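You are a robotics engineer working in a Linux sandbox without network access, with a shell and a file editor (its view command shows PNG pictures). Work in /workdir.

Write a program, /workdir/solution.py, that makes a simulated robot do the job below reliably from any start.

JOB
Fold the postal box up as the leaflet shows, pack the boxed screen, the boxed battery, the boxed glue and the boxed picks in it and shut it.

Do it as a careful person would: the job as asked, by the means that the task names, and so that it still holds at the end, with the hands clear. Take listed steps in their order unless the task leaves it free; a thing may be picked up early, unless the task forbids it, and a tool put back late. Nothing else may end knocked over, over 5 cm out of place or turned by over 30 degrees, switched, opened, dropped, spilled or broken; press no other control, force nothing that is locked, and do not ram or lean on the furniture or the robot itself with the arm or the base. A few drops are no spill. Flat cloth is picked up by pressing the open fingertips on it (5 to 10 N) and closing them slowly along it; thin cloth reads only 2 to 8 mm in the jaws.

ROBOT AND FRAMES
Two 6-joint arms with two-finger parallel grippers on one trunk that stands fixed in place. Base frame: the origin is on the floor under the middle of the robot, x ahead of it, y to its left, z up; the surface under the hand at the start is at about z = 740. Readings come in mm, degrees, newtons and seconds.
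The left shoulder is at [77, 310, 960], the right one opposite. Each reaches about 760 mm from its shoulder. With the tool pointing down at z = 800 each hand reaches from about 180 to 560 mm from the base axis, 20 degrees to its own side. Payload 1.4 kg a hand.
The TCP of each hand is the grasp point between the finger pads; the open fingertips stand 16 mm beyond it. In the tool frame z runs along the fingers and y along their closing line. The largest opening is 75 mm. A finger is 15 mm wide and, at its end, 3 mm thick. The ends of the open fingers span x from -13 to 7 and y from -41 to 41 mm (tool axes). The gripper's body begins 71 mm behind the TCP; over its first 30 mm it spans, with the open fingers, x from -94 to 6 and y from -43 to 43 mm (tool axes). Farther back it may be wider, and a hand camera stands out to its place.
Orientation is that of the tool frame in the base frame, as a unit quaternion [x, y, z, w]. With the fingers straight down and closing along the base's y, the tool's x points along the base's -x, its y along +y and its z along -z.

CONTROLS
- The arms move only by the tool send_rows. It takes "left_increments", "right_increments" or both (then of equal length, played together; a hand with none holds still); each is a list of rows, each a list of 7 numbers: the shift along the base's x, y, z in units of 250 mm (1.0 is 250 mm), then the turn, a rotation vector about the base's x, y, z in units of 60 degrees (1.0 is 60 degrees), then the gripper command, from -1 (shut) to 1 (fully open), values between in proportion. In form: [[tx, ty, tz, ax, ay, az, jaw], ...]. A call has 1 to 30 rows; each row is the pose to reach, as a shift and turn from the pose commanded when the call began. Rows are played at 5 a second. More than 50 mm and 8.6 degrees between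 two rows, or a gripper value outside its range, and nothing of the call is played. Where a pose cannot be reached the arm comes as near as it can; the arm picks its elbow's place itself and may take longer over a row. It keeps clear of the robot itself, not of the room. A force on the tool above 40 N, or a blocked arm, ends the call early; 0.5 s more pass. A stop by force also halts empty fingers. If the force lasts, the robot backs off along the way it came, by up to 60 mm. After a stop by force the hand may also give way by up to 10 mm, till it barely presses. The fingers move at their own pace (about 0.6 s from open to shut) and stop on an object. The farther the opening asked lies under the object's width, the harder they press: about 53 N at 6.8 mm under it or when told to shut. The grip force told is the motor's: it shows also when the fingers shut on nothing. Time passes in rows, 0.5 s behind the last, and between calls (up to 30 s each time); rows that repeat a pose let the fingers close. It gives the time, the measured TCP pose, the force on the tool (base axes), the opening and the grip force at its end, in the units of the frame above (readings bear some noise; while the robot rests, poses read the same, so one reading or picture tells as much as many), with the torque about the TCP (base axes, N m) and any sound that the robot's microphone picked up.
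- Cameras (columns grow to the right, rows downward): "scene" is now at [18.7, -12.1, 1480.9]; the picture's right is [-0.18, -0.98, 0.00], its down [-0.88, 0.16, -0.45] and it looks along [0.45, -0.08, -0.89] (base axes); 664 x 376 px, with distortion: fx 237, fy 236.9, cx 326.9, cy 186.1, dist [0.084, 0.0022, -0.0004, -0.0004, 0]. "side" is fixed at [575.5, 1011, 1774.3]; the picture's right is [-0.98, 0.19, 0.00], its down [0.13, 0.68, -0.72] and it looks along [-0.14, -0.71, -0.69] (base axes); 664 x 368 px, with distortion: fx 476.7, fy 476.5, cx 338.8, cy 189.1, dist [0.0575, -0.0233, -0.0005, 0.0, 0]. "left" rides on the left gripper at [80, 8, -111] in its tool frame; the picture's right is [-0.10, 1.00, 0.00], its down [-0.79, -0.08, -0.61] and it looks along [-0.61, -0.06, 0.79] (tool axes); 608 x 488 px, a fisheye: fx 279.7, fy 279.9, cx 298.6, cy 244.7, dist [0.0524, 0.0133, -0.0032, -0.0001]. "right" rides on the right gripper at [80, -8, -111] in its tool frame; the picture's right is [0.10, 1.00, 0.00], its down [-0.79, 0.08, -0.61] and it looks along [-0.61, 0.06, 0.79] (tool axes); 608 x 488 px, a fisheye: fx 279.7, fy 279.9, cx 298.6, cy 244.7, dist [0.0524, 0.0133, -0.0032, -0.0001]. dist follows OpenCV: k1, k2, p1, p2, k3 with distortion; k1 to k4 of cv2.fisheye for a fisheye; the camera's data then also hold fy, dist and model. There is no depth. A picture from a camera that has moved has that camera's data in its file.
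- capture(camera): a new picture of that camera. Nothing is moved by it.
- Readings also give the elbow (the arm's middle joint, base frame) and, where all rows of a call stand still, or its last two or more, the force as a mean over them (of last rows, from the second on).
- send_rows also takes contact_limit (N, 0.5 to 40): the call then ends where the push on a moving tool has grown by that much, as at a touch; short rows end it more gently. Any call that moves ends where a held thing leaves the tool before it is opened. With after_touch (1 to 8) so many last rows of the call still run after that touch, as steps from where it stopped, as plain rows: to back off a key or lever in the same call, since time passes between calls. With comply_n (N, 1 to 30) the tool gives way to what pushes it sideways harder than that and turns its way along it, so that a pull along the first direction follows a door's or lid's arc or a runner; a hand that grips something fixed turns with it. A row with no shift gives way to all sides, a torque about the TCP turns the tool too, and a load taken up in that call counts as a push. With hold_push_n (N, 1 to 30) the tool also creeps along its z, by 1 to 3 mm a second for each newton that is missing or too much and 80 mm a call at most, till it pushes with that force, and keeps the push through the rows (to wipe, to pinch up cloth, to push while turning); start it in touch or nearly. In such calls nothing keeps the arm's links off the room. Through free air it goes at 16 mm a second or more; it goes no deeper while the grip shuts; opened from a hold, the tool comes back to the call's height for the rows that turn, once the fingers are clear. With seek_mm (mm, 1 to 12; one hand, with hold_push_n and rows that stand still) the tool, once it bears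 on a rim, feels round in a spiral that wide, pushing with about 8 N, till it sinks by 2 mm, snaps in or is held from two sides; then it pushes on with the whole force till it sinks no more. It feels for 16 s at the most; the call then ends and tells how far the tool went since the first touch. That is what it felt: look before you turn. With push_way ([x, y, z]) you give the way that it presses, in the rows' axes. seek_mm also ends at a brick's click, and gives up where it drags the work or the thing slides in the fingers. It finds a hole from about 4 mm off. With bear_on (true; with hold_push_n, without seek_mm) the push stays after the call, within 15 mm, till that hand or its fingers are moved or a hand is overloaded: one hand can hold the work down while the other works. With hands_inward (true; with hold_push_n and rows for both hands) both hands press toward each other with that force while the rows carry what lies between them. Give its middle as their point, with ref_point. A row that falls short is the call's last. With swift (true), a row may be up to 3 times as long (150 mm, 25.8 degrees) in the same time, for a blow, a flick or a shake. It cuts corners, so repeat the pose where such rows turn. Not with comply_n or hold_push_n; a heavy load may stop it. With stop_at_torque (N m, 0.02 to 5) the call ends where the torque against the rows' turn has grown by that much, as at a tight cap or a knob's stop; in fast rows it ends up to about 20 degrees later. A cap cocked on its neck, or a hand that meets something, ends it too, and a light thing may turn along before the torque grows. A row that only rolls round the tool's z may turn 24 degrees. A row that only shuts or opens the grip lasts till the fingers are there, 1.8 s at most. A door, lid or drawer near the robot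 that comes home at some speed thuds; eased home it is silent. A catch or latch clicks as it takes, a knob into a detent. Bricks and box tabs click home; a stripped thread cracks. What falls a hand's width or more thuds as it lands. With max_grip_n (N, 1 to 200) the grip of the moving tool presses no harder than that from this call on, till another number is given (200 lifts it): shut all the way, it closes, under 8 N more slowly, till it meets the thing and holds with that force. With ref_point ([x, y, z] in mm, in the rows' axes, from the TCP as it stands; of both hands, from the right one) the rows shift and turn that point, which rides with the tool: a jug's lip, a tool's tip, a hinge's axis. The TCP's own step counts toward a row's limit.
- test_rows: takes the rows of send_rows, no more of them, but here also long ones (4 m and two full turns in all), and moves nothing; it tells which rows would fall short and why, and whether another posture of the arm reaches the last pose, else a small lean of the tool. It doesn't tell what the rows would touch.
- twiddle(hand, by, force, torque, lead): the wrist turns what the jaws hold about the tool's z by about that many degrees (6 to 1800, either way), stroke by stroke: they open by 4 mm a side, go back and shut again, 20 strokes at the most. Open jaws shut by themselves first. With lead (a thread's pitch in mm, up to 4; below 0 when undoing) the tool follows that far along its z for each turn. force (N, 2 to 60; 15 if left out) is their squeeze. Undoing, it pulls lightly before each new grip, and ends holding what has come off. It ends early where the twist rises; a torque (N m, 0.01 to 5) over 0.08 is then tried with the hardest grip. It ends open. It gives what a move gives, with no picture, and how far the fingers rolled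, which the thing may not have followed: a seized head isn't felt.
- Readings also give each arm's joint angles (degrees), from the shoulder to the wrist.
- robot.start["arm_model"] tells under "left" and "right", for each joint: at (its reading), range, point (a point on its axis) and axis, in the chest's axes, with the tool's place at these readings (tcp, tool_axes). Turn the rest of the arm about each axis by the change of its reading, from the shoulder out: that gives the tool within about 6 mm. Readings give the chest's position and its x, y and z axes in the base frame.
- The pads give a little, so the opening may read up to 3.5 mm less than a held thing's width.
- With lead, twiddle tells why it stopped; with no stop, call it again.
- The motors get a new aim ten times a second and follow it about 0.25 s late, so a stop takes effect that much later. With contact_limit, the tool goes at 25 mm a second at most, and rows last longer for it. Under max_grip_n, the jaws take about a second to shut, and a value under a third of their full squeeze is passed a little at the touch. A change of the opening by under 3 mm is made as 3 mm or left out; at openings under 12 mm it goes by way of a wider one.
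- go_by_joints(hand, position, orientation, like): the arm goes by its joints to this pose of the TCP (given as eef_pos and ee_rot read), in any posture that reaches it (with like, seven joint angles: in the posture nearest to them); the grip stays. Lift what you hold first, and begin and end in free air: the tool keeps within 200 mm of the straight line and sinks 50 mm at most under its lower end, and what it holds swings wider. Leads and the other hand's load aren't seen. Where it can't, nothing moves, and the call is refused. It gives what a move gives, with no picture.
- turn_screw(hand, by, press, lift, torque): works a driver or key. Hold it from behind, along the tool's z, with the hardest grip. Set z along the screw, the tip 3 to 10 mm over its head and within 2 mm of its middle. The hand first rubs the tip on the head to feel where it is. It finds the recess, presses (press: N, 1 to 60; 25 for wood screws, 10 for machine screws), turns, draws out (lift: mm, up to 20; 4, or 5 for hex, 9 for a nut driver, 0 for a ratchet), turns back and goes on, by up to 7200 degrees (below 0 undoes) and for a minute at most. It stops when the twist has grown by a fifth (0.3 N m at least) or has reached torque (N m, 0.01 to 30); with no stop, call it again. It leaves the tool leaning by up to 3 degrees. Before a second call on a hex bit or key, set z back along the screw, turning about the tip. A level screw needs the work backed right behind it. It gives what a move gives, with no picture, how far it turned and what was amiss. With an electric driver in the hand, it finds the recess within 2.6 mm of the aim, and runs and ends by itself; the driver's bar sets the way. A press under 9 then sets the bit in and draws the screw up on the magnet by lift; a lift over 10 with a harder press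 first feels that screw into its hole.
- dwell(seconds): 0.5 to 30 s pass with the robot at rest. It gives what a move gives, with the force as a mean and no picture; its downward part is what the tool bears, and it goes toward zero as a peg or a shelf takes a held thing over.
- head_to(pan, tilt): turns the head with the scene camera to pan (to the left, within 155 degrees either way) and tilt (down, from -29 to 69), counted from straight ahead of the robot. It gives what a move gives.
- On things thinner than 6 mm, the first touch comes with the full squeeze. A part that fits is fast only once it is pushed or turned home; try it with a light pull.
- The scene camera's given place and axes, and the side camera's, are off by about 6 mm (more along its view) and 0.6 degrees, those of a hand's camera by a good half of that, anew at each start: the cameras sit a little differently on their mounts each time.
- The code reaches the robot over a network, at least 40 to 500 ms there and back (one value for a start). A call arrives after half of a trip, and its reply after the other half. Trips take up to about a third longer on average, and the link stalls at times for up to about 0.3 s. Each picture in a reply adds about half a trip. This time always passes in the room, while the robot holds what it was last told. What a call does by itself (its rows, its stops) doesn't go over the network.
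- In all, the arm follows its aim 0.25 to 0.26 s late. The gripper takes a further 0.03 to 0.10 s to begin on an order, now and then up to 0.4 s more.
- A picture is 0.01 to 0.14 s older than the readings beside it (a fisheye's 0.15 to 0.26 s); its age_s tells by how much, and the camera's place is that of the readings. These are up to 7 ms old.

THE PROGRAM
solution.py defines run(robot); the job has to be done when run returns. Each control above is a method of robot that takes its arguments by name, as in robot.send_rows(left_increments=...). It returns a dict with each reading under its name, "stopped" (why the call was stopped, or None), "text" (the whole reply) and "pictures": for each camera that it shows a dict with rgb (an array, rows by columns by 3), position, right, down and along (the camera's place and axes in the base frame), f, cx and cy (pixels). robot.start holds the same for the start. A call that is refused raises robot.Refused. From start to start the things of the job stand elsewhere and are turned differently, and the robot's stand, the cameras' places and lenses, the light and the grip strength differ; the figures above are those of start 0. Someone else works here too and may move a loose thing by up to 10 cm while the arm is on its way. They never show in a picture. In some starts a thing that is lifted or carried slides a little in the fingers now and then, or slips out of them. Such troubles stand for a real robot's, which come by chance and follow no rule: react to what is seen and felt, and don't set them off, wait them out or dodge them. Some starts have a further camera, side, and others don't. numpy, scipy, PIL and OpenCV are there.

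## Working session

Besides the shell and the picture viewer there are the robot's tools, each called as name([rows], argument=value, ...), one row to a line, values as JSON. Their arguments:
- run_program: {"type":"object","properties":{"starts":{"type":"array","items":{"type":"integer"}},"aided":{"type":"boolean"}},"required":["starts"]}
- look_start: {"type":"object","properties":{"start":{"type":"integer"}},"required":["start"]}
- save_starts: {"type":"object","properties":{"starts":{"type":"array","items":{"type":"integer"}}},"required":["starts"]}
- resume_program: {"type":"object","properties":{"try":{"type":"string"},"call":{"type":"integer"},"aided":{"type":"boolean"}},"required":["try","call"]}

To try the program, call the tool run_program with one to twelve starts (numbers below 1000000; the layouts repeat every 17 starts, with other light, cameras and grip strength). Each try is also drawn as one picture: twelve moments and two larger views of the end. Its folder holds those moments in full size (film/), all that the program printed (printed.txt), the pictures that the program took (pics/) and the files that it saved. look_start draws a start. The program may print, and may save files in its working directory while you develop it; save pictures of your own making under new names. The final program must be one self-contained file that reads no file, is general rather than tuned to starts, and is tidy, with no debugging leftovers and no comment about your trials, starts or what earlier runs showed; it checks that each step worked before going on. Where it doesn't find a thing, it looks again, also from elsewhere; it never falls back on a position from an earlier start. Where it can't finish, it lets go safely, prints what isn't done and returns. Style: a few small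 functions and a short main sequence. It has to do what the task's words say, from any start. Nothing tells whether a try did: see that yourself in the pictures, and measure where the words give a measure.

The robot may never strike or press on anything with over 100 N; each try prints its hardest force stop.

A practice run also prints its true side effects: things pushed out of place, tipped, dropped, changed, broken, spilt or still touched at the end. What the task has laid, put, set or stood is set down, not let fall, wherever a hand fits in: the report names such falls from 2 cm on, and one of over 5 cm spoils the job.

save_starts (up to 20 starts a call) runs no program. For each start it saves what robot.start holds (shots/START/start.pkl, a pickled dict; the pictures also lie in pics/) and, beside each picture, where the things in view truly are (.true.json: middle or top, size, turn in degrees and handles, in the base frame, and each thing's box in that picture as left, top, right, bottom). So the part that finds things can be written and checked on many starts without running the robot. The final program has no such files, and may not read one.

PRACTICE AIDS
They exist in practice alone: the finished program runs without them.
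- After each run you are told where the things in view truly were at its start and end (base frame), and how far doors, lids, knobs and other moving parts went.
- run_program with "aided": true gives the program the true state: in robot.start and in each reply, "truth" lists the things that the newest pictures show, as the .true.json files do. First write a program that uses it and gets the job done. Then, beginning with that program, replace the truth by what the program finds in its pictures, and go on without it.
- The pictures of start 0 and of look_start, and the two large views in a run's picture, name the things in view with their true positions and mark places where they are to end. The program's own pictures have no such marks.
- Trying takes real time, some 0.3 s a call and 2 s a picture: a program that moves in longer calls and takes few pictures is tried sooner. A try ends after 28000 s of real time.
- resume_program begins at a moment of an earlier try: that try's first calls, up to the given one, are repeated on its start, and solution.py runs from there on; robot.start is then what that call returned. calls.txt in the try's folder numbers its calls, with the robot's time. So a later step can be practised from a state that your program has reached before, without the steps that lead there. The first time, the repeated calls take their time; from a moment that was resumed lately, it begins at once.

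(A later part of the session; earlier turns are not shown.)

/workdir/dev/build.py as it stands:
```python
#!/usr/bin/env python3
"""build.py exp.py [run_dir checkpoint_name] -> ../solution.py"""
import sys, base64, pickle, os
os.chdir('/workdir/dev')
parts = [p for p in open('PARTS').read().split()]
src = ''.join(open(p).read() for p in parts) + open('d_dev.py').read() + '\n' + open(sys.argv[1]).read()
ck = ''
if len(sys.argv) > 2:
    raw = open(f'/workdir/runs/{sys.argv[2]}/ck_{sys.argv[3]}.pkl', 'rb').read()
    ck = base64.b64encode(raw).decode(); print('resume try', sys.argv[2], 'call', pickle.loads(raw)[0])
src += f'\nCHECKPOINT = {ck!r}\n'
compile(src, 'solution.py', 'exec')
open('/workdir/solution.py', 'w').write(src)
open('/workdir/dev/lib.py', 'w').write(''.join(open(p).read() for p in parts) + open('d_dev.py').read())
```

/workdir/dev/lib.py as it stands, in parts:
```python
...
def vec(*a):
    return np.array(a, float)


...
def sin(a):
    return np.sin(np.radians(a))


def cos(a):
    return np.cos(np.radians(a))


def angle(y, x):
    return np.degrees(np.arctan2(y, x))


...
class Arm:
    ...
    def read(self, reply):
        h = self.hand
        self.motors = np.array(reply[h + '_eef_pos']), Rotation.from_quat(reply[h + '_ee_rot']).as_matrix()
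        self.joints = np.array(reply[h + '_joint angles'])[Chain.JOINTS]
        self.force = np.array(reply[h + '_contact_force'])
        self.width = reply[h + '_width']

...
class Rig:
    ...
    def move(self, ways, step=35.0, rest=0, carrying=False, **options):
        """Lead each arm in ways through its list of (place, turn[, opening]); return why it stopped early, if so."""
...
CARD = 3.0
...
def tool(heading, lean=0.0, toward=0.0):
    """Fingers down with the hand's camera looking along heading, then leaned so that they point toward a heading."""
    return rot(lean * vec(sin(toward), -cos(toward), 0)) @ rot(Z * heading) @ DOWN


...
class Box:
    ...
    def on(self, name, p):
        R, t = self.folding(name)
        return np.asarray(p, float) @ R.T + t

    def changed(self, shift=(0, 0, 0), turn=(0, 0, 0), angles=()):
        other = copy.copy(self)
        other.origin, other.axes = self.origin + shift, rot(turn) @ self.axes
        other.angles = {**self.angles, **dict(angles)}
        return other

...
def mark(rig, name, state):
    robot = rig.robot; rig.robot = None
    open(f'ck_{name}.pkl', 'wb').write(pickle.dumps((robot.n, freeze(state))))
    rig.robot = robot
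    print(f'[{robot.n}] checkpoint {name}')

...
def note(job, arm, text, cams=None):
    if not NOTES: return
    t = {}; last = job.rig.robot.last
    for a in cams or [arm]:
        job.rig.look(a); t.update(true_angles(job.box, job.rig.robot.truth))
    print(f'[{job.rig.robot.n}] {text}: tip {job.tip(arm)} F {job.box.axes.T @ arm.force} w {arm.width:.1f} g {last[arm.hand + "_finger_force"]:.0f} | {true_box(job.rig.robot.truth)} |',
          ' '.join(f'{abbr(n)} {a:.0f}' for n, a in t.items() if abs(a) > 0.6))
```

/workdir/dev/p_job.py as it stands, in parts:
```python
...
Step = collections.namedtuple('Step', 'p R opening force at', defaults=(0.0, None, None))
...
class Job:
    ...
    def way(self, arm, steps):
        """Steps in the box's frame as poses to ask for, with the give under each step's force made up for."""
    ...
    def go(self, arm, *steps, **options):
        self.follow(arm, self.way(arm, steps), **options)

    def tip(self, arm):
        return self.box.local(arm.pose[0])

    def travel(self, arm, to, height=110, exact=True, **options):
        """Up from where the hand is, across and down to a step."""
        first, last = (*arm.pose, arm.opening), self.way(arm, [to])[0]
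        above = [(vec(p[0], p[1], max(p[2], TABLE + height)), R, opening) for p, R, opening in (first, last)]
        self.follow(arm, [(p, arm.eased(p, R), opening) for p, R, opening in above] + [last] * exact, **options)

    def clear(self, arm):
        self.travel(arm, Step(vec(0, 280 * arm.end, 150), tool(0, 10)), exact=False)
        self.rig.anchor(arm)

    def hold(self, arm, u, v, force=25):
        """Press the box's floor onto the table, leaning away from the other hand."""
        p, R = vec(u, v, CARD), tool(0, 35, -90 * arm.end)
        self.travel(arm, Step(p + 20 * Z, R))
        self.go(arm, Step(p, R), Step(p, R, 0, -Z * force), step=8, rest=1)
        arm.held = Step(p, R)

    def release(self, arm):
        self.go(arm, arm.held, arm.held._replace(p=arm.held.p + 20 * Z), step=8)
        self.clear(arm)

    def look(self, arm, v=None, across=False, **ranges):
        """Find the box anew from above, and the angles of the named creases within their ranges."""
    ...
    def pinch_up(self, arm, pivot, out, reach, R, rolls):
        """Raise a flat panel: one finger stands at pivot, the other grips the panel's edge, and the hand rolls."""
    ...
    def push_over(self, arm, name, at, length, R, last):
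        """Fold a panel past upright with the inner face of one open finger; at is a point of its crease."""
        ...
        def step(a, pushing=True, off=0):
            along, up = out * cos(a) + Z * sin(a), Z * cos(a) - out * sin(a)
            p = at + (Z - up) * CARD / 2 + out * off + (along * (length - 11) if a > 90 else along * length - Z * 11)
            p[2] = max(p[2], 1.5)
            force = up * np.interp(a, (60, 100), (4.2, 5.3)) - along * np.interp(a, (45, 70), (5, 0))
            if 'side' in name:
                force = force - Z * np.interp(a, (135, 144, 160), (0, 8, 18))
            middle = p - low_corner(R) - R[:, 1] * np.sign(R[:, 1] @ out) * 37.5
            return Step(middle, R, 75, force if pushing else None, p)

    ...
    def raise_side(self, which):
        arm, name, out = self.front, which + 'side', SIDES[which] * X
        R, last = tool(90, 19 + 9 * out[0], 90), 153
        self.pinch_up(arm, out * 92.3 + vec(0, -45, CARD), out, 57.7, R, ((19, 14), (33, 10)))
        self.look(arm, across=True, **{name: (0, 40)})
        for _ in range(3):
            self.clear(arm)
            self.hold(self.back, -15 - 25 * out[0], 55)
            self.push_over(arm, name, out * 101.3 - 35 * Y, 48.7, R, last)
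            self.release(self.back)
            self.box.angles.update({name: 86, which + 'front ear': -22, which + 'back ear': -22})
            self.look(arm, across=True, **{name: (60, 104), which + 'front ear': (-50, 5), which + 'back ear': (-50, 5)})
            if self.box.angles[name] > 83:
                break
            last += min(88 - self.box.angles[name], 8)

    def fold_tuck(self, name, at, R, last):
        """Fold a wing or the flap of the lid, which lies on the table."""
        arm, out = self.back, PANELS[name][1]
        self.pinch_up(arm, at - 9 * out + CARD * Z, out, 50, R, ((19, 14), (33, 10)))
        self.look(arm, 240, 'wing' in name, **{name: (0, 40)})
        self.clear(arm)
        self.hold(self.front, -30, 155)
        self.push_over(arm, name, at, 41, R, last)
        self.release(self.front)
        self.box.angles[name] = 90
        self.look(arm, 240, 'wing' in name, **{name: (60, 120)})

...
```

View /tmp/a.png

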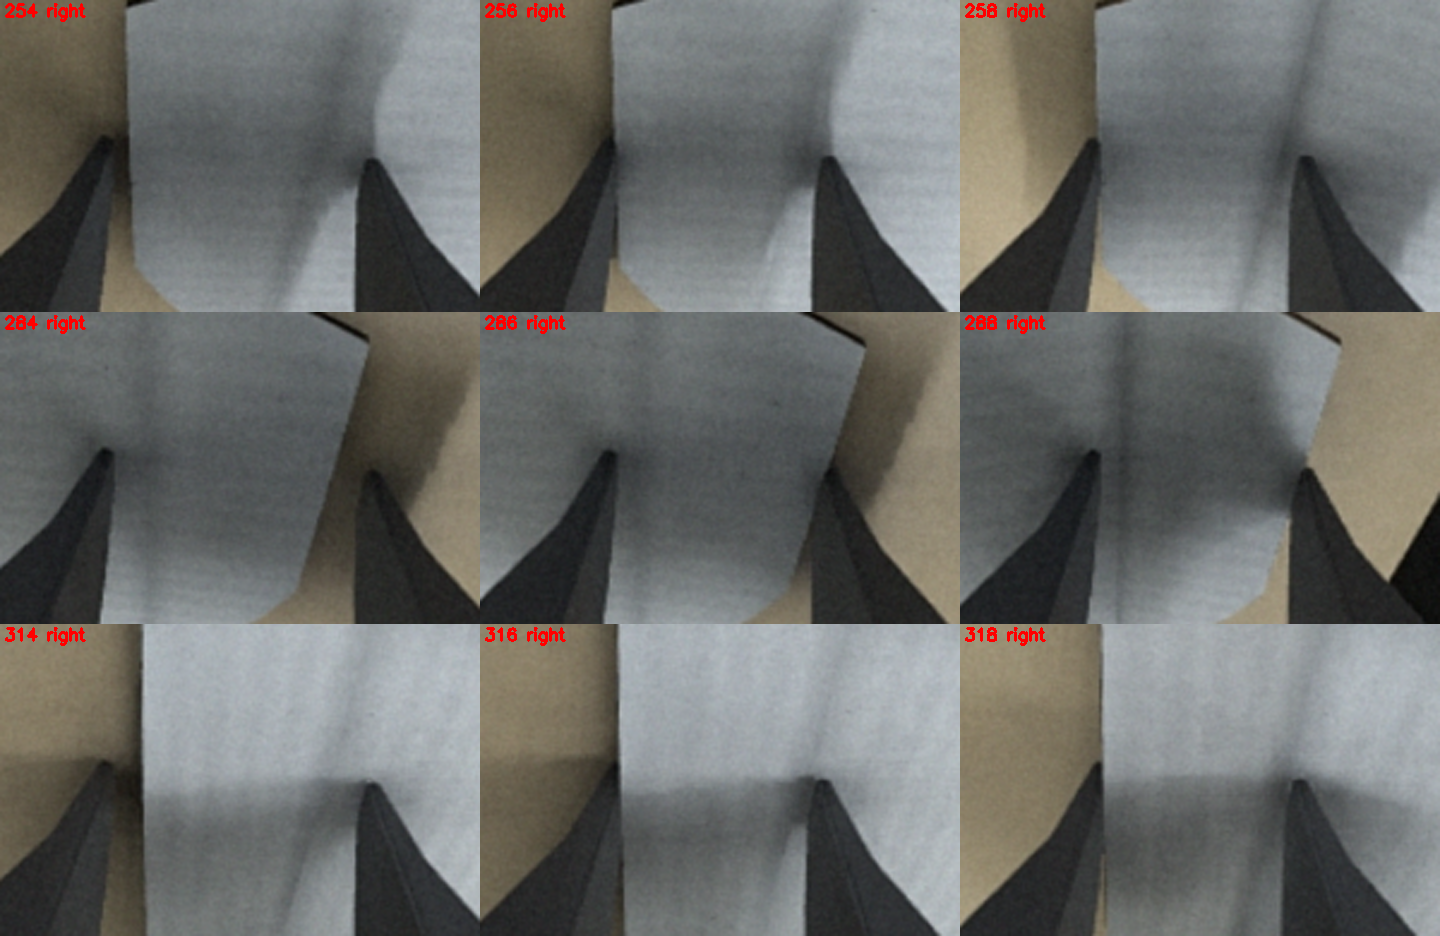

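```bash
cd /workdir/dev; python3 - <<'E'
s = open('p_job.py').read()
s = s.replace("self.pinch_up(arm, out * 92.3 + vec(0, -45, CARD), out, 57.7,", "self.pinch_up(arm, out * 89.3 + vec(0, -45, CARD), out, 60.7,")
s = s.replace("self.pinch_up(arm, at - 9 * out + CARD * Z, out, 50,", "self.pinch_up(arm, at - 13 * out + CARD * Z, out, 54,")
s = s.replace("""        self.push_over(arm, name, at, 41, R, last)
""", """        self.push_over(arm, name, at, 41, R, last)
        self.clear(arm)
""")
s = s.replace('''    def hold(self, arm, u, v, force=25):
        """Press the box's floor onto the table, leaning away from the other hand."""
        p, R = vec(u, v, CARD), tool(0, 35, -90 * arm.end)
''', '''    def hold(self, arm, u, v, force=25, z=CARD):
        """Press the box onto the table, leaning away from the other hand."""
        p, R = vec(u, v, z), tool(0, 35, -90 * arm.end)
''')
s = s.replace("self.go(arm, Step(p, R), Step(p, R, 0, -Z * force), step=8, rest=1)", "self.go(arm, Step(p, R), Step(p, R, 0, force * (0.15 * Y * (z > CARD) - Z)), step=8, rest=1)")
s += '''
    def lid_step(self, slope, gap=0.0, push=0.0, u=-20):
        """One open finger behind the lid, near its front edge, where the lid has risen by an angle."""
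        back = min(max(slope - 17, slope / 2), 90)
        R = tool(0, np.interp(slope, (120, 165), (50, 25)), -90)
        p = self.box.changed(angles=dict(back=back, lid=slope - back)).on('lid', (u, 270, -np.interp(slope, (10, 40), (6, 0)) - gap))
        normal, along = vec(0, -sin(slope), cos(slope)), vec(0, cos(slope), sin(slope))
        force = normal * (np.interp(slope, (95, 110), (1.4, 1.9)) + push) - along * np.interp(slope, (30, 60, 90, 110, 150), (1.5, 0, 0, 1, 0))
        return Step(vec(p[0], p[1], max(p[2], 1.2)) + R[:, 1] * np.sign(R[2, 1]) * 37.5, R, 75, None if gap else force, p)
'''
open('p_job.py','w').write(s)
E
cat > e25.py <<'E'
def main(robot, job):
    rig = job.rig; rig.robot = robot
    arm = job.back
    job.clear(arm)
    job.hold(job.front, -15, -77, 18, 51)
    note(job, job.front, 'hold')
    under = job.lid_step(7, 14)
    start = under._replace(p=under.p + 26 * Y)
    job.travel(arm, start._replace(p=start.p + 15 * Z), 130)
    job.go(arm, start, under, step=5, rest=1)
    note(job, arm, 'under')
    for a, b in ((5, 40), (40, 80), (80, 108), (108, 130), (130, 150)):
        job.go(arm, *map(job.lid_step, np.linspace(a, b, 6)), step=10, rest=2)
        note(job, arm, f's {b}', [arm, job.front])
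    job.go(job.front, job.front.held, job.front.held._replace(p=job.front.held.p + vec(0, -8, 10)), job.front.held._replace(p=job.front.held.p + vec(0, -70, 10)), step=10)
    mark(rig, 'half', job)
    for s, push in ((155, 0), (160, 0), (164, 0), (168, 1), (172, 2), (176, 4), (180, 6), (180, 14)):
        job.go(arm, job.lid_step(s, 0, push), step=4, rest=2)
        note(job, arm, f's {s}', [job.front, arm])
    end = job.lid_step(180, 1)
    job.go(arm, end, end._replace(p=end.p + 60 * Z), step=4, rest=2)
    note(job, arm, 'off', [job.front, arm])
    robot.dwell(seconds=10)
    note(job, arm, 'later', [job.front, arm])
E
python3 build.py e25.py 042_start3 flap
```

```text
resume try 042_start3 call 341
```

resume_program(try="042_start3", call=341, aided=true)

```text
start 3: the program ran to its end; ended at 1019 s after 42 calls; force stops 1, the hardest at 42 N; side effects: kit box lid is still touched; picture: runs/043_start3/film.png
truly, at the start (base frame, mm): postal box middle [392.0, 3.0, 741.0], turned -178.0 degrees; boxed screen middle [368.0, 476.0, 749.0], turned -108.0 degrees; postal box inside top [392.0, 1.0, 743.0], turned -178.0 degrees; boxed battery middle [463.0, 255.0, 749.0], turned -101.0 degrees; boxed glue middle [468.0, -470.0, 750.0], turned 94.0 degrees; boxed picks middle [319.0, -384.0, 748.0], turned 47.0 degrees; postal box right back ear middle [270.0, -106.0, 741.0], turned to 0.0 degrees (shut 90.0, open 0.0); postal box right lid wing middle [283.0, -210.0, 741.0], turned to 0.0 degrees (shut 90.0, open 0.0); postal box back wall middle [395.0, -103.0, 741.0], turned to -0.0 degrees (shut 90.0, open 0.0); postal box lid middle [399.0, -203.0, 741.0], turned to 0.0 degrees (shut 90.0, open 0.0); postal box right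 side middle [266.0, -1.0, 741.0], turned to 0.0 degrees (shut 90.0, open 0.0); postal box lid flap middle [402.0, -299.0, 741.0], turned to 0.0 degrees (shut 90.0, open 0.0); postal box left lid wing middle [514.0, -202.0, 741.0], turned to 0.0 degrees (shut 90.0, open 0.0); postal box left back ear middle [521.0, -98.0, 741.0], turned to 0.0 degrees (shut 90.0, open 0.0); postal box right front ear middle [262.0, 106.0, 741.0], turned to -0.0 degrees (shut 90.0, open 0.0); postal box left side middle [517.0, 7.0, 741.0], turned to 0.0 degrees (shut 90.0, open 0.0)
truly, at the end (base frame, mm): postal box middle [388.0, 21.0, 741.0], turned -179.0 degrees; boxed screen middle [368.0, 476.0, 749.0], turned -108.0 degrees; postal box inside top [388.0, 19.0, 743.0], turned -179.0 degrees; boxed battery middle [463.0, 255.0, 749.0], turned -101.0 degrees; boxed glue middle [468.0, -470.0, 750.0], turned 94.0 degrees; boxed picks middle [319.0, -384.0, 748.0], turned 47.0 degrees; postal box lid flap middle [387.0, 91.0, 808.0], turned to 94.1 degrees (shut 90.0, open 0.0); postal box wall top middle [387.0, 100.0, 789.0], turned to 95.0 degrees (shut 90.0, open 0.0); postal box front wall middle [387.0, 103.0, 766.0], turned to 89.4 degrees (shut 90.0, open 0.0); postal box lid middle [388.0, 14.0, 809.0], turned to 75.2 degrees (shut 90.0, open 0.0); postal box right front ear middle [314.0, 98.0, 766.0], turned to 89.6 degrees (shut 90.0, open 0.0); postal box right lid wing middle [291.0, 20.0, 792.0], turned to 87.7 degrees (shut 90.0, open 0.0); postal box right side middle [287.0, 19.0, 766.0], turned to 89.8 degrees (shut 90.0, open 0.0); postal box left lid wing middle [485.0, 23.0, 792.0], turned to 90.0 degrees (shut 90.0, open 0.0); postal box left side middle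 [490.0, 23.0, 766.0], turned to 89.7 degrees (shut 90.0, open 0.0); postal box back wall middle [390.0, -60.0, 766.0], turned to 90.4 degrees (shut 90.0, open 0.0)
truly, parts that move: postal box right back ear turns from 90 (shut) to 0 (open) degrees: 0 at the start, 0 to 87.9 on the way, 87.7 at the end; postal box right lid wing turns from 90 (shut) to 0 (open) degrees: 0 at the start, 0 to 159.8 on the way, 87.7 at the end; postal box back wall turns from 90 (shut) to 0 (open) degrees: -0 at the start, -0 to 90.5 on the way, 90.4 at the end; postal box lid turns from 90 (shut) to 0 (open) degrees: 0 at the start, 0 to 75.2 on the way, 75.2 at the end; postal box right side turns from 90 (shut) to 0 (open) degrees: 0 at the start, 0 to 89.8 on the way, 89.8 at the end; postal box lid flap turns from 90 (shut) to 0 (open) degrees: 0 at the start, 0 to 171.8 on the way, 94.1 at the end; postal box left lid wing turns from 90 (shut) to 0 (open) degrees: 0 at the start, 0 to 162.8 on the way, 90 at the end; postal box left back ear turns from 90 (shut) to 0 (open) degrees: 0 at the start, 0 to 83.7 on the way, 83.5 at the end
```

```bash
cd /workdir/dev; ./lg
```

```text
043_start3
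[345] hold: tip [-20.2 -94.9  29. ] F [-1.7 -0.4  0.3] w 0.0 g 42 | 387,12,741 -179 t0 | top 95 front 89 inner 84 NFE 90 flap 95 NS 90 FS 90 lid 2 NW 88 FW 90
[348] under: tip [-19.4 252.9  31.1] F [1.6 6.6 8.7] w 74.2 g 0 | 387,12,741 -179 t0 | flap 95 top 95 front 89 inner 84 NFE 90 lid 2 NW 88 FW 90 NS 90 back 5
[351] s 40: tip [-20.5 208.1 139.5] F [-0.6 -0.1 -1.1] w 74.6 g 0 | 388,18,747 -179 t4 | flap 95 top 95 front 89 inner 84 NFE 90 lid 6 NW 88 NS 90 FW 90 FS 90
[354] s 80: tip [-21.8 104.  212.5] F [ 0.8 -0.1  0.8] w 74.6 g 0 | 388,24,766 -179 t18 | top 95 front 89 flap 95 inner 84 NFE 90 lid 9 NW 88 NS 90 FW 90 FS 90
[357] s 108: tip [-21.8  16.7 212. ] F [-1.1  1.4  0.1] w 74.6 g 0 | 388,26,770 -179 t20 | top 95 front 90 inner 84 flap 101 lid 12 NFE 90 NW 88 NS 90 FW 90 back 75
[360] s 130: tip [-20.6 -32.7 184.3] F [-1.   1.8  1.5] w 74.6 g 0 | 389,26,769 -179 t19 | top 95 front 90 inner 84 lid 25 flap 95 NFE 90 NW 88 NS 90 FW 90 back 90
   [361] TIGHT hands 4 platform 158 joints 47
[363] s 150: tip [-20.7 -68.5 141.1] F [-1.4  2.8  1.3] w 74.6 g 0 | 387,29,765 -180 t17 | top 95 front 89 inner 84 NFE 90 lid 57 flap 95 NW 88 NS 90 FW 90 back 90
   [364] TIGHT hands 2 platform 103 joints 54
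[364] checkpoint half
[367] s 155: tip [-19.7 -77.  129.6] F [-2.3  1.9  1.2] w 74.6 g 0 | 390,20,741 -179 t0 | flap 94 top 95 front 89 inner 84 lid 64 NW 88 NS 90 FW 90 FS 90 back 90 NFE 90
[370] s 160: tip [-19.9 -83.1 117.2] F [-1.7  1.3  0.3] w 74.6 g 0 | 390,20,741 -179 t0 | flap 94 top 95 front 89 inner 84 lid 69 NFE 90 NW 88 NS 90 FW 90 FS 90
   [371] TIGHT hands 34 platform 141 joints 41
[373] s 164: tip [-19.8 -86.2 107.2] F [-1.7  1.7  0.2] w 74.6 g 0 | 390,20,741 -179 t0 | flap 94 top 95 front 89 inner 84 lid 73 NFE 90 NW 88 NS 90 FW 90 FS 90
   [374] TIGHT hands 31 platform 135 joints 41
[376] s 168: tip [-20.1 -87.2  99.7] F [ 1.4  2.2 11.1] w 74.2 g 0 | 390,20,741 -179 t0 | flap 94 top 95 front 89 inner 84 lid 75 NFE 90 NW 88 NS 90 FW 90 FS 90
   [377] TIGHT hands 30 platform 130 joints 42
[379] s 172: tip [-20.8 -87.7  97.7] F [ 2.2  6.6 22.8] w 74.2 g 0 | 390,20,741 -179 t0 | flap 94 top 95 front 89 inner 84 lid 75 NFE 90 NW 88 NS 90 FW 90 FS 90
   [380] TIGHT hands 29 platform 124 joints 44
[382] s 176: tip [-22.8 -84.9  89.8] F [ 1.6  8.3 30.7] w 73.9 g 0 | 390,20,741 -179 t0 | flap 94 top 95 front 89 inner 84 lid 75 NFE 90 NW 88 NS 90 FW 90 FS 90
   [383] TIGHT hands 25 platform 119 joints 45
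   [383] stopped: stopped in row 4 (right hand): the force on the tool passed its limit at 42 N (the readings are from after the stop); the commanded pose is now the measured one
   [383] stops so far 1, the hardest at 42 N
   [383] stopped in row 4 (right hand) the force on the tool passed its limit at 42 N (the readings are from after the stop); the commanded pose is now the measured one
  File "solution.py", line 1130, in main
    job.go(arm, job.lid_step(s, 0, push), step=4, rest=2)
  File "solution.py", line 722, in go
    self.follow(arm, self.way(arm, steps), **options)
  File "solution.py", line 719, in follow
    raise Halt(f'the {arm.hand} hand was stopped: {stopped}')
<run_path>.Halt: the right hand was stopped: stopped in row 4 (right hand): the force on the tool passed its limit at 42 N (the readings are from after the stop); the commanded pose is now the measured one
```

```bash
cd /workdir/dev; python3 - <<'E'
s = open('p_job.py').read()
s = s.replace('''            if 'side' in name:
                force = force - Z * np.interp(a, (135, 144, 160), (0, 8, 18))
''', '''            force = force - Z * np.interp(a, (135, 144, 160) if 'side' in name else (165, 172, 180), (0, 8, 18))
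''')
s = s.replace('''    def hold(self, arm, u, v, force=25, z=CARD):
        """Press the box onto the table, leaning away from the other hand."""
        p, R = vec(u, v, z), tool(0, 35, -90 * arm.end)
''', '''    def hold(self, arm, u, v, force=25, z=CARD, lean=35):
        """Press the box onto the table, leaning away from the other hand."""
        p, R = vec(u, v, z), tool(0, lean, -90 * arm.end)
''')
s = s.replace("force * (0.15 * Y * (z > CARD) - Z)", "force * (0.2 * Y * (z > CARD) - Z)")
s = s[:s.index("    def lid_step")] + '''    def lid_step(self, slope, opening, gap=0.0, push=0.0, u=-20):
        """A finger behind the lid where it has risen by an angle. It slides toward the crease as the flap enters."""
        back = min(max(slope - 17, slope / 2), 90)
        R, reach = tool(0, np.interp(slope, (110, 160), (50, 15)), -90), np.interp(slope, (115, 152, 170), (140, 105, 60))
        p = self.box.changed(angles=dict(back=back, lid=slope - back)).on('lid', (u, 130 + reach, -np.interp(slope, (10, 40), (6, 0)) - gap))
        normal, along = vec(0, -sin(slope), cos(slope)), vec(0, cos(slope), sin(slope))
        force = 260 / (reach + np.interp(slope, (95, 110), (49, 0)))
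        force = normal * (force + push) - along * force * np.interp(slope, (30, 60, 90, 115), (1, 0, 0, 0.8))
        return Step(vec(p[0], p[1], max(p[2], 1.2)) + R[:, 1] * np.sign(R[2, 1]) * opening / 2, R, opening, None if gap else force, p)
'''
open('p_job.py','w').write(s)
E
cat > e26.py <<'E'
def main(robot, job):
    rig = job.rig; rig.robot = robot
    arm = job.back
    job.clear(arm)
    job.box.origin[1] -= 4; job.box.angles['flap'] = 95
    job.hold(job.front, -30, 155)
    job.push_over(arm, 'flap', vec(0, 283, 0), 41, tool(0, 15, 0), 180)
    job.clear(arm)
    job.release(job.front)
    job.hold(job.front, -25, 10, 15, lean=30)
    under = job.lid_step(7, 75, 12)
    start = under._replace(p=under.p + 26 * Y)
    job.travel(arm, start._replace(p=start.p + 15 * Z), 130)
    job.go(arm, start, under, step=5, rest=1)
    note(job, arm, 'under')
    for a, b in ((5, 60), (60, 110)):
        job.go(arm, *[job.lid_step(s, 75) for s in np.linspace(a, b, 8)], step=10, rest=2)
        note(job, arm, f's {b}', [arm, job.front])
    back = [job.lid_step(s, 75, 3) for s in np.linspace(110, 42, 8)]
    job.go(arm, *back, back[-1]._replace(p=back[-1].p + vec(0, 50, 20)), step=15)
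    job.clear(arm)
    job.release(job.front)
    job.box.angles.update(back=47, lid=3, flap=98)
    job.look(job.front, 0, back=(30, 60), lid=(-4, 16))
    job.clear(job.front)
    mark(rig, 'up', job)
E
python3 build.py e26.py 042_start3 flap
```

```text
resume try 042_start3 call 341
```

resume_program(try="042_start3", call=341, aided=true)

```text
start 3: the program ran to its end; ended at 1033 s after 28 calls; force stops 0; side effects: none; picture: runs/044_start3/film.png
truly, at the start (base frame, mm): postal box middle [392.0, 3.0, 741.0], turned -178.0 degrees; boxed screen middle [368.0, 476.0, 749.0], turned -108.0 degrees; postal box inside top [392.0, 1.0, 743.0], turned -178.0 degrees; boxed battery middle [463.0, 255.0, 749.0], turned -101.0 degrees; boxed glue middle [468.0, -470.0, 750.0], turned 94.0 degrees; boxed picks middle [319.0, -384.0, 748.0], turned 47.0 degrees; postal box right back ear middle [270.0, -106.0, 741.0], turned to 0.0 degrees (shut 90.0, open 0.0); postal box right lid wing middle [283.0, -210.0, 741.0], turned to 0.0 degrees (shut 90.0, open 0.0); postal box back wall middle [395.0, -103.0, 741.0], turned to -0.0 degrees (shut 90.0, open 0.0); postal box lid middle [399.0, -203.0, 741.0], turned to 0.0 degrees (shut 90.0, open 0.0); postal box right side middle [266.0, -1.0, 741.0], turned to 0.0 degrees (shut 90.0, open 0.0); postal box lid flap middle [402.0, -299.0, 741.0], turned to 0.0 degrees (shut 90.0, open 0.0); postal box left lid wing middle [514.0, -202.0, 741.0], turned to 0.0 degrees (shut 90.0, open 0.0); postal box left back ear middle [521.0, -98.0, 741.0], turned to 0.0 degrees (shut 90.0, open 0.0); postal box right front ear middle [262.0, 106.0, 741.0], turned to -0.0 degrees (shut 90.0, open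 0.0); postal box left side middle [517.0, 7.0, 741.0], turned to 0.0 degrees (shut 90.0, open 0.0)
truly, at the end (base frame, mm): postal box middle [387.0, 12.0, 741.0], turned -179.0 degrees; boxed screen middle [368.0, 476.0, 749.0], turned -108.0 degrees; postal box inside top [387.0, 10.0, 743.0], turned -179.0 degrees; boxed battery middle [463.0, 255.0, 749.0], turned -101.0 degrees; boxed glue middle [468.0, -470.0, 750.0], turned 94.0 degrees; boxed picks middle [319.0, -384.0, 748.0], turned 47.0 degrees; postal box lid flap middle [392.0, -193.0, 896.0], turned to 100.8 degrees (shut 90.0, open 0.0); postal box lid middle [391.0, -158.0, 829.0], turned to 6.6 degrees (shut 90.0, open 0.0); postal box right lid wing middle [293.0, -149.0, 844.0], turned to 87.7 degrees (shut 90.0, open 0.0); postal box left lid wing middle [487.0, -144.0, 844.0], turned to 90.0 degrees (shut 90.0, open 0.0); postal box back wall middle [389.0, -88.0, 757.0], turned to 40.7 degrees (shut 90.0, open 0.0); postal box wall top middle [385.0, 90.0, 789.0], turned to 94.8 degrees (shut 90.0, open 0.0); postal box front wall middle [385.0, 94.0, 766.0], turned to 89.4 degrees (shut 90.0, open 0.0); postal box inner wall middle [385.0, 87.0, 765.0], turned to 84.4 degrees (shut 90.0, open 0.0); postal box right back ear middle [314.0, -69.0, 766.0], turned to 87.9 degrees (shut 90.0, open 0.0); postal box right front ear middle [313.0, 89.0, 766.0], turned to 89.6 degrees (shut 90.0, open 0.0)
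truly, parts that move: postal box right back ear turns from 90 (shut) to 0 (open) degrees: 0 at the start, 0 to 90 on the way, 87.9 at the end; postal box right lid wing turns from 90 (shut) to 0 (open) degrees: 0 at the start, 0 to 87.7 on the way, 87.7 at the end; postal box back wall turns from 90 (shut) to 0 (open) degrees: -0 at the start, -0 to 90.5 on the way, 40.7 at the end; postal box lid turns from 90 (shut) to 0 (open) degrees: 0 at the start, 0 to 18.7 on the way, 6.6 at the end; postal box right side turns from 90 (shut) to 0 (open) degrees: 0 at the start, 0 to 89.8 on the way, 89.8 at the end; postal box lid flap turns from 90 (shut) to 0 (open) degrees: 0 at the start, 0 to 172 on the way, 100.8 at the end; postal box left lid wing turns from 90 (shut) to 0 (open) degrees: 0 at the start, 0 to 90 on the way, 90 at the end; postal box left back ear turns from 90 (shut) to 0 (open) degrees: 0 at the start, 0 to 85.8 on the way, 85.8 at the end
```

```bash
cd /workdir/dev; ./lg
```

```text
044_start3
[347] pushed: tip [ -1.6 215.5   7.5] F [-2.7 -1.  35.1] w 73.9 g 0 | 387,12,752 -179 t6 | lid 2 back 5 flap 172 NBE 88 NW 88 FW 90 FBE 84 NS 90 FS 90 inner 84
[356] under: tip [-19.6 252.8  31.2] F [1.7 7.  8.2] w 74.9 g 0 | 387,12,741 -179 t0 | flap 101 lid 2 NS 90 inner 84 front 89 top 95 NFE 90 NBE 88 NW 88 back 5
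[359] s 60: tip [-20.9 164.5 184.9] F [ 2.3  0.7 -1.2] w 75.0 g 0 | 387,12,741 -179 t0 | flap 101 NS 90 inner 84 front 89 top 95 NFE 90 NBE 88 lid 10 back 48 NW 88
[362] s 110: tip [-21.3  13.4 208.2] F [-1.7  1.9  0.5] w 75.0 g 0 | 387,12,741 -179 t0 | flap 101 NS 90 inner 84 front 89 top 95 back 90 NFE 90 NBE 90 lid 19 NW 88
[368] look [381.3  15.8 738.9] 2.2 q1.04 | 387,12,741 -179 t0 | front 88/89 top 85/95 inner 95/84 back 41 lid 7/7 flap 100/101 NS 89/90 NFE 90 NBE 87 NW 87/88 FS 89/90 FFE 90 FBE 85/86 FW 91/90
[369] checkpoint up
```

```bash
cd /workdir/dev; sed -i 's/(165, 172, 180), (0, 8, 18))/(165, 172, 185), (0, 8, 18))/' p_job.py; cat > e27.py <<'E'
def main(robot, job):
    rig = job.rig; rig.robot = robot
    arm = job.back
    job.hold(job.front, -15, -66, 15, 48, 50)
    note(job, job.front, 'hold')
    start = job.lid_step(48, 0, 25)
    job.travel(arm, start._replace(p=start.p + 30 * Y), 200)
    job.go(arm, start, step=10, rest=3, max_grip_n=40)
    note(job, arm, 'under')
    for a, b in ((48, 80), (80, 108), (108, 130), (130, 150)):
        job.go(arm, *[job.lid_step(s, 0) for s in np.linspace(a, b, 6)], step=10, rest=2)
        note(job, arm, f's {b}', [arm, job.front])
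    held = job.front.held
    job.go(job.front, held, held._replace(p=held.p + vec(0, -5, 10)), held._replace(p=held.p + vec(0, -90, 10)), step=10)
    mark(rig, 'half', job)
    for s, push in ((155, 0), (160, 0), (163, 0), (166, 0), (170, 0), (175, 1), (180, 3), (180, 14)):
        job.go(arm, job.lid_step(s, 0, 0, push), step=4, rest=2)
        note(job, arm, f's {s}', [job.front, arm])
    end = job.lid_step(180, 0, 1)
    job.go(arm, end, end._replace(p=end.p + 60 * Z), step=4, rest=2)
    note(job, arm, 'off', [job.front, arm])
    robot.dwell(seconds=10)
    note(job, arm, 'later', [job.front, arm])
E
python3 build.py e27.py 044_start3 up
```

```text
resume try 044_start3 call 369
```

resume_program(try="044_start3", call=369, aided=true)

```text
start 3: the program ran to its end; ended at 1121 s after 49 calls; force stops 0; side effects: kit box lid is still touched; picture: runs/045_start3/film.png
truly, at the start (base frame, mm): postal box middle [392.0, 3.0, 741.0], turned -178.0 degrees; boxed screen middle [368.0, 476.0, 749.0], turned -108.0 degrees; postal box inside top [392.0, 1.0, 743.0], turned -178.0 degrees; boxed battery middle [463.0, 255.0, 749.0], turned -101.0 degrees; boxed glue middle [468.0, -470.0, 750.0], turned 94.0 degrees; boxed picks middle [319.0, -384.0, 748.0], turned 47.0 degrees; postal box right back ear middle [270.0, -106.0, 741.0], turned to 0.0 degrees (shut 90.0, open 0.0); postal box right lid wing middle [283.0, -210.0, 741.0], turned to 0.0 degrees (shut 90.0, open 0.0); postal box back wall middle [395.0, -103.0, 741.0], turned to -0.0 degrees (shut 90.0, open 0.0); postal box lid middle [399.0, -203.0, 741.0], turned to 0.0 degrees (shut 90.0, open 0.0); postal box right side middle [266.0, -1.0, 741.0], turned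 to 0.0 degrees (shut 90.0, open 0.0); postal box lid flap middle [402.0, -299.0, 741.0], turned to 0.0 degrees (shut 90.0, open 0.0); postal box left lid wing middle [514.0, -202.0, 741.0], turned to 0.0 degrees (shut 90.0, open 0.0); postal box left back ear middle [521.0, -98.0, 741.0], turned to 0.0 degrees (shut 90.0, open 0.0); postal box right front ear middle [262.0, 106.0, 741.0], turned to -0.0 degrees (shut 90.0, open 0.0); postal box left side middle [517.0, 7.0, 741.0], turned to 0.0 degrees (shut 90.0, open 0.0)
truly, at the end (base frame, mm): postal box middle [386.0, 14.0, 742.0], turned -179.0 degrees; boxed screen middle [368.0, 476.0, 749.0], turned -108.0 degrees; postal box inside top [386.0, 12.0, 743.0], turned -179.0 degrees; boxed battery middle [463.0, 255.0, 749.0], turned -101.0 degrees; boxed glue middle [468.0, -470.0, 750.0], turned 94.0 degrees; boxed picks middle [319.0, -384.0, 748.0], turned 47.0 degrees; postal box lid middle [387.0, -20.0, 840.0], turned to 59.7 degrees (shut 90.0, open 0.0); postal box lid flap middle [386.0, 47.0, 873.0], turned to 100.6 degrees (shut 90.0, open 0.0); postal box right lid wing middle [289.0, -6.0, 828.0], turned to 87.7 degrees (shut 90.0, open 0.0); postal box wall top middle [386.0, 92.0, 789.0], turned to 94.7 degrees (shut 90.0, open 0.0); postal box front wall middle [386.0, 96.0, 766.0], turned to 89.4 degrees (shut 90.0, open 0.0); postal box inner wall middle [386.0, 88.0, 765.0], turned to 84.4 degrees (shut 90.0, open 0.0); postal box back wall middle [387.0, -73.0, 765.0], turned to 78.7 degrees (shut 90.0, open 0.0); postal box right back ear middle [313.0, -66.0, 766.0], turned to 88.8 degrees (shut 90.0, open 0.0); postal box left lid wing middle [484.0, -4.0, 828.0], turned to 89.4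 degrees (shut 90.0, open 0.0); postal box right side middle [285.0, 13.0, 766.0], turned to 89.8 degrees (shut 90.0, open 0.0)
truly, parts that move: postal box right back ear turns from 90 (shut) to 0 (open) degrees: 0 at the start, 0 to 90 on the way, 88.8 at the end; postal box right lid wing turns from 90 (shut) to 0 (open) degrees: 0 at the start, 0 to 87.8 on the way, 87.7 at the end; postal box back wall turns from 90 (shut) to 0 (open) degrees: -0 at the start, -0 to 90.5 on the way, 78.7 at the end; postal box lid turns from 90 (shut) to 0 (open) degrees: 0 at the start, 0 to 95.2 on the way, 59.7 at the end; postal box right side turns from 90 (shut) to 0 (open) degrees: 0 at the start, 0 to 89.8 on the way, 89.8 at the end; postal box lid flap turns from 90 (shut) to 0 (open) degrees: 0 at the start, 0 to 172 on the way, 100.6 at the end; postal box left lid wing turns from 90 (shut) to 0 (open) degrees: 0 at the start, 0 to 90 on the way, 89.4 at the end; postal box left back ear turns from 90 (shut) to 0 (open) degrees: 0 at the start, 0 to 89.4 on the way, 89.4 at the end
```

```bash
cd /workdir/dev; ./lg
```

```text
045_start3
[372] hold: tip [-16.6 -67.2  43.5] F [ 2.1 -2.1 15.8] w 0.0 g 42 | 387,12,741 -179 t0 | top 95 front 90 inner 84 NFE 90 flap 101 NS 90 lid 7 FS 90 NW 88 FW 90
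[375] under: tip [-22.1 237.2 111.9] F [0.6 0.9 0. ] w 0.0 g 0 | 387,12,741 -179 t0 | top 95 front 90 inner 84 flap 101 lid 7 NW 88 NS 90 FS 90 FW 90 NBE 88
[378] s 80: tip [-21.3 128.9 182.4] F [ 0.2  1.5 -0.4] w 0.0 g 0 | 387,12,741 -179 t0 | top 95 front 90 inner 84 flap 101 lid 10 NW 88 NS 90 FW 90 FS 90 NBE 88
[381] s 108: tip [-21.3  40.8 181.6] F [-0.9  0.8  0. ] w 0.0 g 0 | 387,12,741 -179 t0 | top 95 front 90 inner 84 flap 101 lid 17 NW 88 NS 90 FW 90 FS 90 back 90
[384] s 130: tip [-19.5   3.2 145.9] F [-1.7  0.7  1.4] w 0.0 g 0 | 387,12,741 -179 t0 | top 95 front 90 inner 84 flap 101 lid 39 NW 88 NS 90 FW 90 FS 90 back 90
[387] s 150: tip [-19.5  -6.5 102.4] F [-1.6  0.   1. ] w 0.0 g 0 | 387,12,741 -179 t0 | top 95 front 90 inner 84 lid 59 flap 101 NW 88 NS 90 back 90 FW 90 NBE 90
[388] checkpoint half
[391] s 155: tip [-19.7  -1.8  89.4] F [-1.9  1.   1.6] w 0.0 g 0 | 387,12,741 -179 t0 | lid 64 flap 101 NW 88 top 95 front 89 inner 84 back 90 NS 90 NBE 90 FW 90
[394] s 160: tip [-19.1   7.9  78.3] F [0.5 0.5 2.4] w 0.2 g 0 | 387,12,741 -179 t0 | lid 69 flap 101 NW 88 top 95 front 89 back 90 inner 84 NS 90 NBE 90 FW 90 NFE 90
[397] s 163: tip [-20.1  15.5  70.9] F [0.1 0.2 2.3] w 0.2 g 1 | 387,12,741 -179 t0 | lid 73 NW 88 flap 101 back 90 top 95 front 89 NBE 90 NS 90 inner 84 NFE 90
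[400] s 166: tip [-20.4  23.   64.1] F [-0.2 -1.5  1.7] w 0.0 g 0 | 387,12,741 -179 t0 | lid 78 back 90 NW 88 NBE 90 top 95 flap 101 front 89 NS 90 inner 84 NFE 90
[403] s 170: tip [-21.7  33.8  55.9] F [ 1.  -1.3  1.1] w 0.0 g 0 | 386,7,741 -179 t0 | lid 88 back 87 NBE 89 NW 88 NS 90 top 95 front 89 flap 101 inner 84 FBE 89
[406] s 175: tip [-21.7  34.5  50.6] F [-0.9 -0.5  2.7] w 0.0 g 0 | 386,6,741 -179 t0 | lid 93 back 87 NBE 89 NW 88 NS 90 top 95 front 89 flap 101 inner 84 FBE 89
[409] s 180: tip [-22.5  34.9  47.3] F [-0.5  0.2  8.2] w 0.0 g 0 | 386,5,741 -179 t0 | lid 95 back 88 NBE 89 NW 88 NS 90 top 95 front 89 flap 101 inner 84 FBE 89
[412] s 180: tip [-24.3  36.3  44.7] F [-0.4 -0.5 23.9] w 0.0 g 0 | 386,5,741 -179 t0 | lid 95 back 88 NBE 89 NW 88 NS 90 top 95 front 89 flap 101 inner 84 FBE 89
[415] off: tip [-19.8  23.  110. ] F [-1.5  0.  -0.5] w 0.0 g 0 | 386,14,742 -179 t0 | lid 60 flap 101 NW 88 top 95 front 89 inner 84 NFE 90 back 79 NBE 89 FW 89 NS 90
[418] later: tip [-19.8  23.  110. ] F [-1.5  0.  -0.5] w 0.0 g 0 | 386,14,742 -179 t0 | lid 60 flap 101 NW 88 top 95 front 89 inner 84 back 79 NBE 89 FW 89 NS 90
```

```bash
cd /workdir/dev
python3 - <<'E'
s = open('p_job.py').read()
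s += '''
    def tuck_steps(self, slope, flap, gap=0.0, more=0.0, u=-15):
        """One hand's fingertips on the flap, bending it in, and the other's on the lid's rear edge, against them."""
        bent = self.box.changed(angles=dict(back=90, lid=slope - 90, flap=flap))
        push = np.interp(flap - self.box.angles['flap'], (0, 15), (0, 9.8))
        pull = (150 - push * (24 + 153 * cos(flap))) / 153
        force = (push + more) * vec(0, -sin(slope + flap), cos(slope + flap)) + pull * vec(0, cos(slope + flap), sin(slope + flap))
        return (Step(bent.on('flap', (u, 307, -gap)), tool(0, 50, 90), 0, None if gap else force),
                Step(bent.on('lid', (u, 136, -gap)), tool(0, 25, -90), 0, None if gap else vec(0, -2 - force[1], -8 - push)))
'''
open('p_job.py','w').write(s)
E
cat > e28.py <<'E'
def main(robot, job):
    rig = job.rig; rig.robot = robot
    arm = job.back
    job.fold_tuck('flap', vec(0, 283, 0), tool(0, 15, 0), 132)
    job.clear(arm)
    job.hold(job.front, -25, 10, 15, lean=30)
    under = job.lid_step(7, 75, 12)
    start = under._replace(p=under.p + 36 * Y)
    job.travel(arm, start._replace(p=start.p + 15 * Z), 130)
    job.go(arm, start, under, step=5, rest=1)
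    note(job, arm, 'under')
    for a, b in ((5, 60), (60, 110)):
        job.go(arm, *[job.lid_step(s, 75) for s in np.linspace(a, b, 8)], step=10, rest=2)
        note(job, arm, f's {b}', [arm, job.front])
    back = [job.lid_step(s, 75, 3) for s in np.linspace(110, 42, 8)]
    job.go(arm, *back, back[-1]._replace(p=back[-1].p + vec(0, 50, 20)), step=15)
    job.clear(arm)
    job.release(job.front)
    job.box.angles.update(back=41, lid=7, flap=73)
    job.look(job.front, 0, back=(30, 60), lid=(-4, 16), flap=(55, 100))
    job.clear(job.front)
    mark(rig, 'up', job)
    job.hold(job.front, -15, -66, 15, 48, 50)
    start = job.lid_step(48, 0, 25)
    job.travel(arm, start._replace(p=start.p + 30 * Y), 200)
    job.go(arm, start, step=10, rest=3, max_grip_n=40)
    job.go(arm, *[job.lid_step(s, 0) for s in np.linspace(48, 140, 16)], step=10, rest=2)
    note(job, arm, f's 140', [arm, job.front])
    mark(rig, 'half', job)
    F, B = job.front, job.back
    rest = job.box.angles['flap']
    held = F.held
    over = job.tuck_steps(140, rest, 25)[0]
    job.go(F, held, held._replace(p=held.p + vec(0, -45, 25)), over._replace(p=over.p - 30 * Y), over, job.tuck_steps(141, rest + 3)[0], step=10, rest=2)
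    note(job, F, 'on flap', [F, B])
    job.go(B, job.lid_step(140, 0, 12), job.tuck_steps(141, rest, 14)[1], job.tuck_steps(141, rest, 1)[1], job.tuck_steps(141, rest + 3)[1], step=10, rest=2)
    note(job, B, 'on edge', [F, B])
    for slope, flap in ((144, rest + 9), (148, 92), (152, 105), (158, 112), (164, 110), (168, 106), (171, 102)):
        f, b = job.tuck_steps(slope, flap)
        rig.move({F: job.way(F, [f]), B: job.way(B, [b])}, step=6, rest=2)
        note(job, F, f'{slope} {flap:.0f} want {f.p} {f.force} B {job.tip(B)} {job.box.axes.T @ B.force}', [F, B])
    mark(rig, 'tucked', job)
    f, b = job.tuck_steps(169, 95, 2)
    rig.move({F: job.way(F, [f, f._replace(p=f.p + vec(0, -40, 20))]), B: job.way(B, [b, b._replace(p=b.p + vec(0, 20, 30))])}, step=6, rest=2)
    note(job, F, 'free', [F, B])
    job.clear(F)
    top = Step(vec(-15, -55, 52), tool(0, 0), 0)
    job.travel(B, top._replace(p=top.p + 45 * Z), 120)
    job.go(B, top, top._replace(force=-8 * Z), step=5, rest=3)
    note(job, B, 'pressed', [F, B])
    job.go(B, top, top._replace(p=top.p + 70 * Z), step=5, rest=3)
    note(job, B, 'off', [F, B])
    robot.dwell(seconds=20)
    note(job, B, 'later', [F, B])
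E
python3 build.py e28.py 042_start3 wings
```

```text
resume try 042_start3 call 311
```

resume_program(try="042_start3", call=311, aided=true)

```text
start 3: the program ran to its end; ended at 1079 s after 93 calls; force stops 0; side effects: kit box back is still touched; kit box lid is still touched; picture: runs/046_start3/film.png
truly, at the start (base frame, mm): postal box middle [392.0, 3.0, 741.0], turned -178.0 degrees; boxed screen middle [368.0, 476.0, 749.0], turned -108.0 degrees; postal box inside top [392.0, 1.0, 743.0], turned -178.0 degrees; boxed battery middle [463.0, 255.0, 749.0], turned -101.0 degrees; boxed glue middle [468.0, -470.0, 750.0], turned 94.0 degrees; boxed picks middle [319.0, -384.0, 748.0], turned 47.0 degrees; postal box right back ear middle [270.0, -106.0, 741.0], turned to 0.0 degrees (shut 90.0, open 0.0); postal box right lid wing middle [283.0, -210.0, 741.0], turned to 0.0 degrees (shut 90.0, open 0.0); postal box back wall middle [395.0, -103.0, 741.0], turned to -0.0 degrees (shut 90.0, open 0.0); postal box lid middle [399.0, -203.0, 741.0], turned to 0.0 degrees (shut 90.0, open 0.0); postal box right side middle [266.0, -1.0, 741.0], turned to 0.0 degrees (shut 90.0, open 0.0); postal box lid flap middle [402.0, -299.0, 741.0], turned to 0.0 degrees (shut 90.0, open 0.0); postal box left lid wing middle [514.0, -202.0, 741.0], turned to 0.0 degrees (shut 90.0, open 0.0); postal box left back ear middle [521.0, -98.0, 741.0], turned to 0.0 degrees (shut 90.0, open 0.0); postal box right front ear middle [262.0, 106.0, 741.0], turned to -0.0 degrees (shut 90.0, open 0.0); postal box left side middle [517.0, 7.0, 741.0], turned to 0.0 degrees (shut 90.0, open 0.0)
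truly, at the end (base frame, mm): postal box middle [387.0, 155.0, 741.0], turned 180.0 degrees; boxed screen middle [368.0, 476.0, 749.0], turned -108.0 degrees; postal box inside top [387.0, 153.0, 743.0], turned 180.0 degrees; boxed battery middle [464.0, 265.0, 749.0], turned -91.0 degrees; boxed glue middle [468.0, -470.0, 750.0], turned 94.0 degrees; boxed picks middle [319.0, -384.0, 748.0], turned 47.0 degrees; postal box back wall middle [386.0, 68.0, 765.0], turned to 77.0 degrees (shut 90.0, open 0.0); postal box lid middle [387.0, 98.0, 856.0], turned to 40.7 degrees (shut 90.0, open 0.0); postal box right back ear middle [312.0, 76.0, 766.0], turned to 88.7 degrees (shut 90.0, open 0.0); postal box left back ear middle [461.0, 76.0, 766.0], turned to 88.7 degrees (shut 90.0, open 0.0); postal box right lid wing middle [289.0, 116.0, 850.0], turned to 87.6 degrees (shut 90.0, open 0.0); postal box wall top middle [387.0, 233.0, 789.0], turned to 94.6 degrees (shut 90.0, open 0.0); postal box right side middle [285.0, 155.0, 766.0], turned to 89.8 degrees (shut 90.0, open 0.0); postal box left lid wing middle [484.0, 116.0, 850.0], turned to 90.0 degrees (shut 90.0, open 0.0); postal box lid flap middle [387.0, 153.0, 920.0], turned to 73.4 degrees (shut 90.0, open 0.0); postal box front wall middle [387.0, 237.0, 766.0], turned to 89.4 degrees (shut 90.0, open 0.0)
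truly, parts that move: postal box right back ear turns from 90 (shut) to 0 (open) degrees: 0 at the start, 0 to 90.3 on the way, 88.7 at the end; postal box right lid wing turns from 90 (shut) to 0 (open) degrees: 0 at the start, 0 to 159.8 on the way, 87.6 at the end; postal box back wall turns from 90 (shut) to 0 (open) degrees: -0 at the start, -0 to 90.6 on the way, 77 at the end; postal box lid turns from 90 (shut) to 0 (open) degrees: 0 at the start, 0 to 50.7 on the way, 40.7 at the end; postal box right side turns from 90 (shut) to 0 (open) degrees: 0 at the start, 0 to 89.8 on the way, 89.8 at the end; postal box lid flap turns from 90 (shut) to 0 (open) degrees: 0 at the start, 0 to 130.9 on the way, 73.4 at the end; postal box left lid wing turns from 90 (shut) to 0 (open) degrees: 0 at the start, 0 to 162.8 on the way, 90 at the end; postal box left back ear turns from 90 (shut) to 0 (open) degrees: 0 at the start, 0 to 90.1 on the way, 88.7 at the end
```

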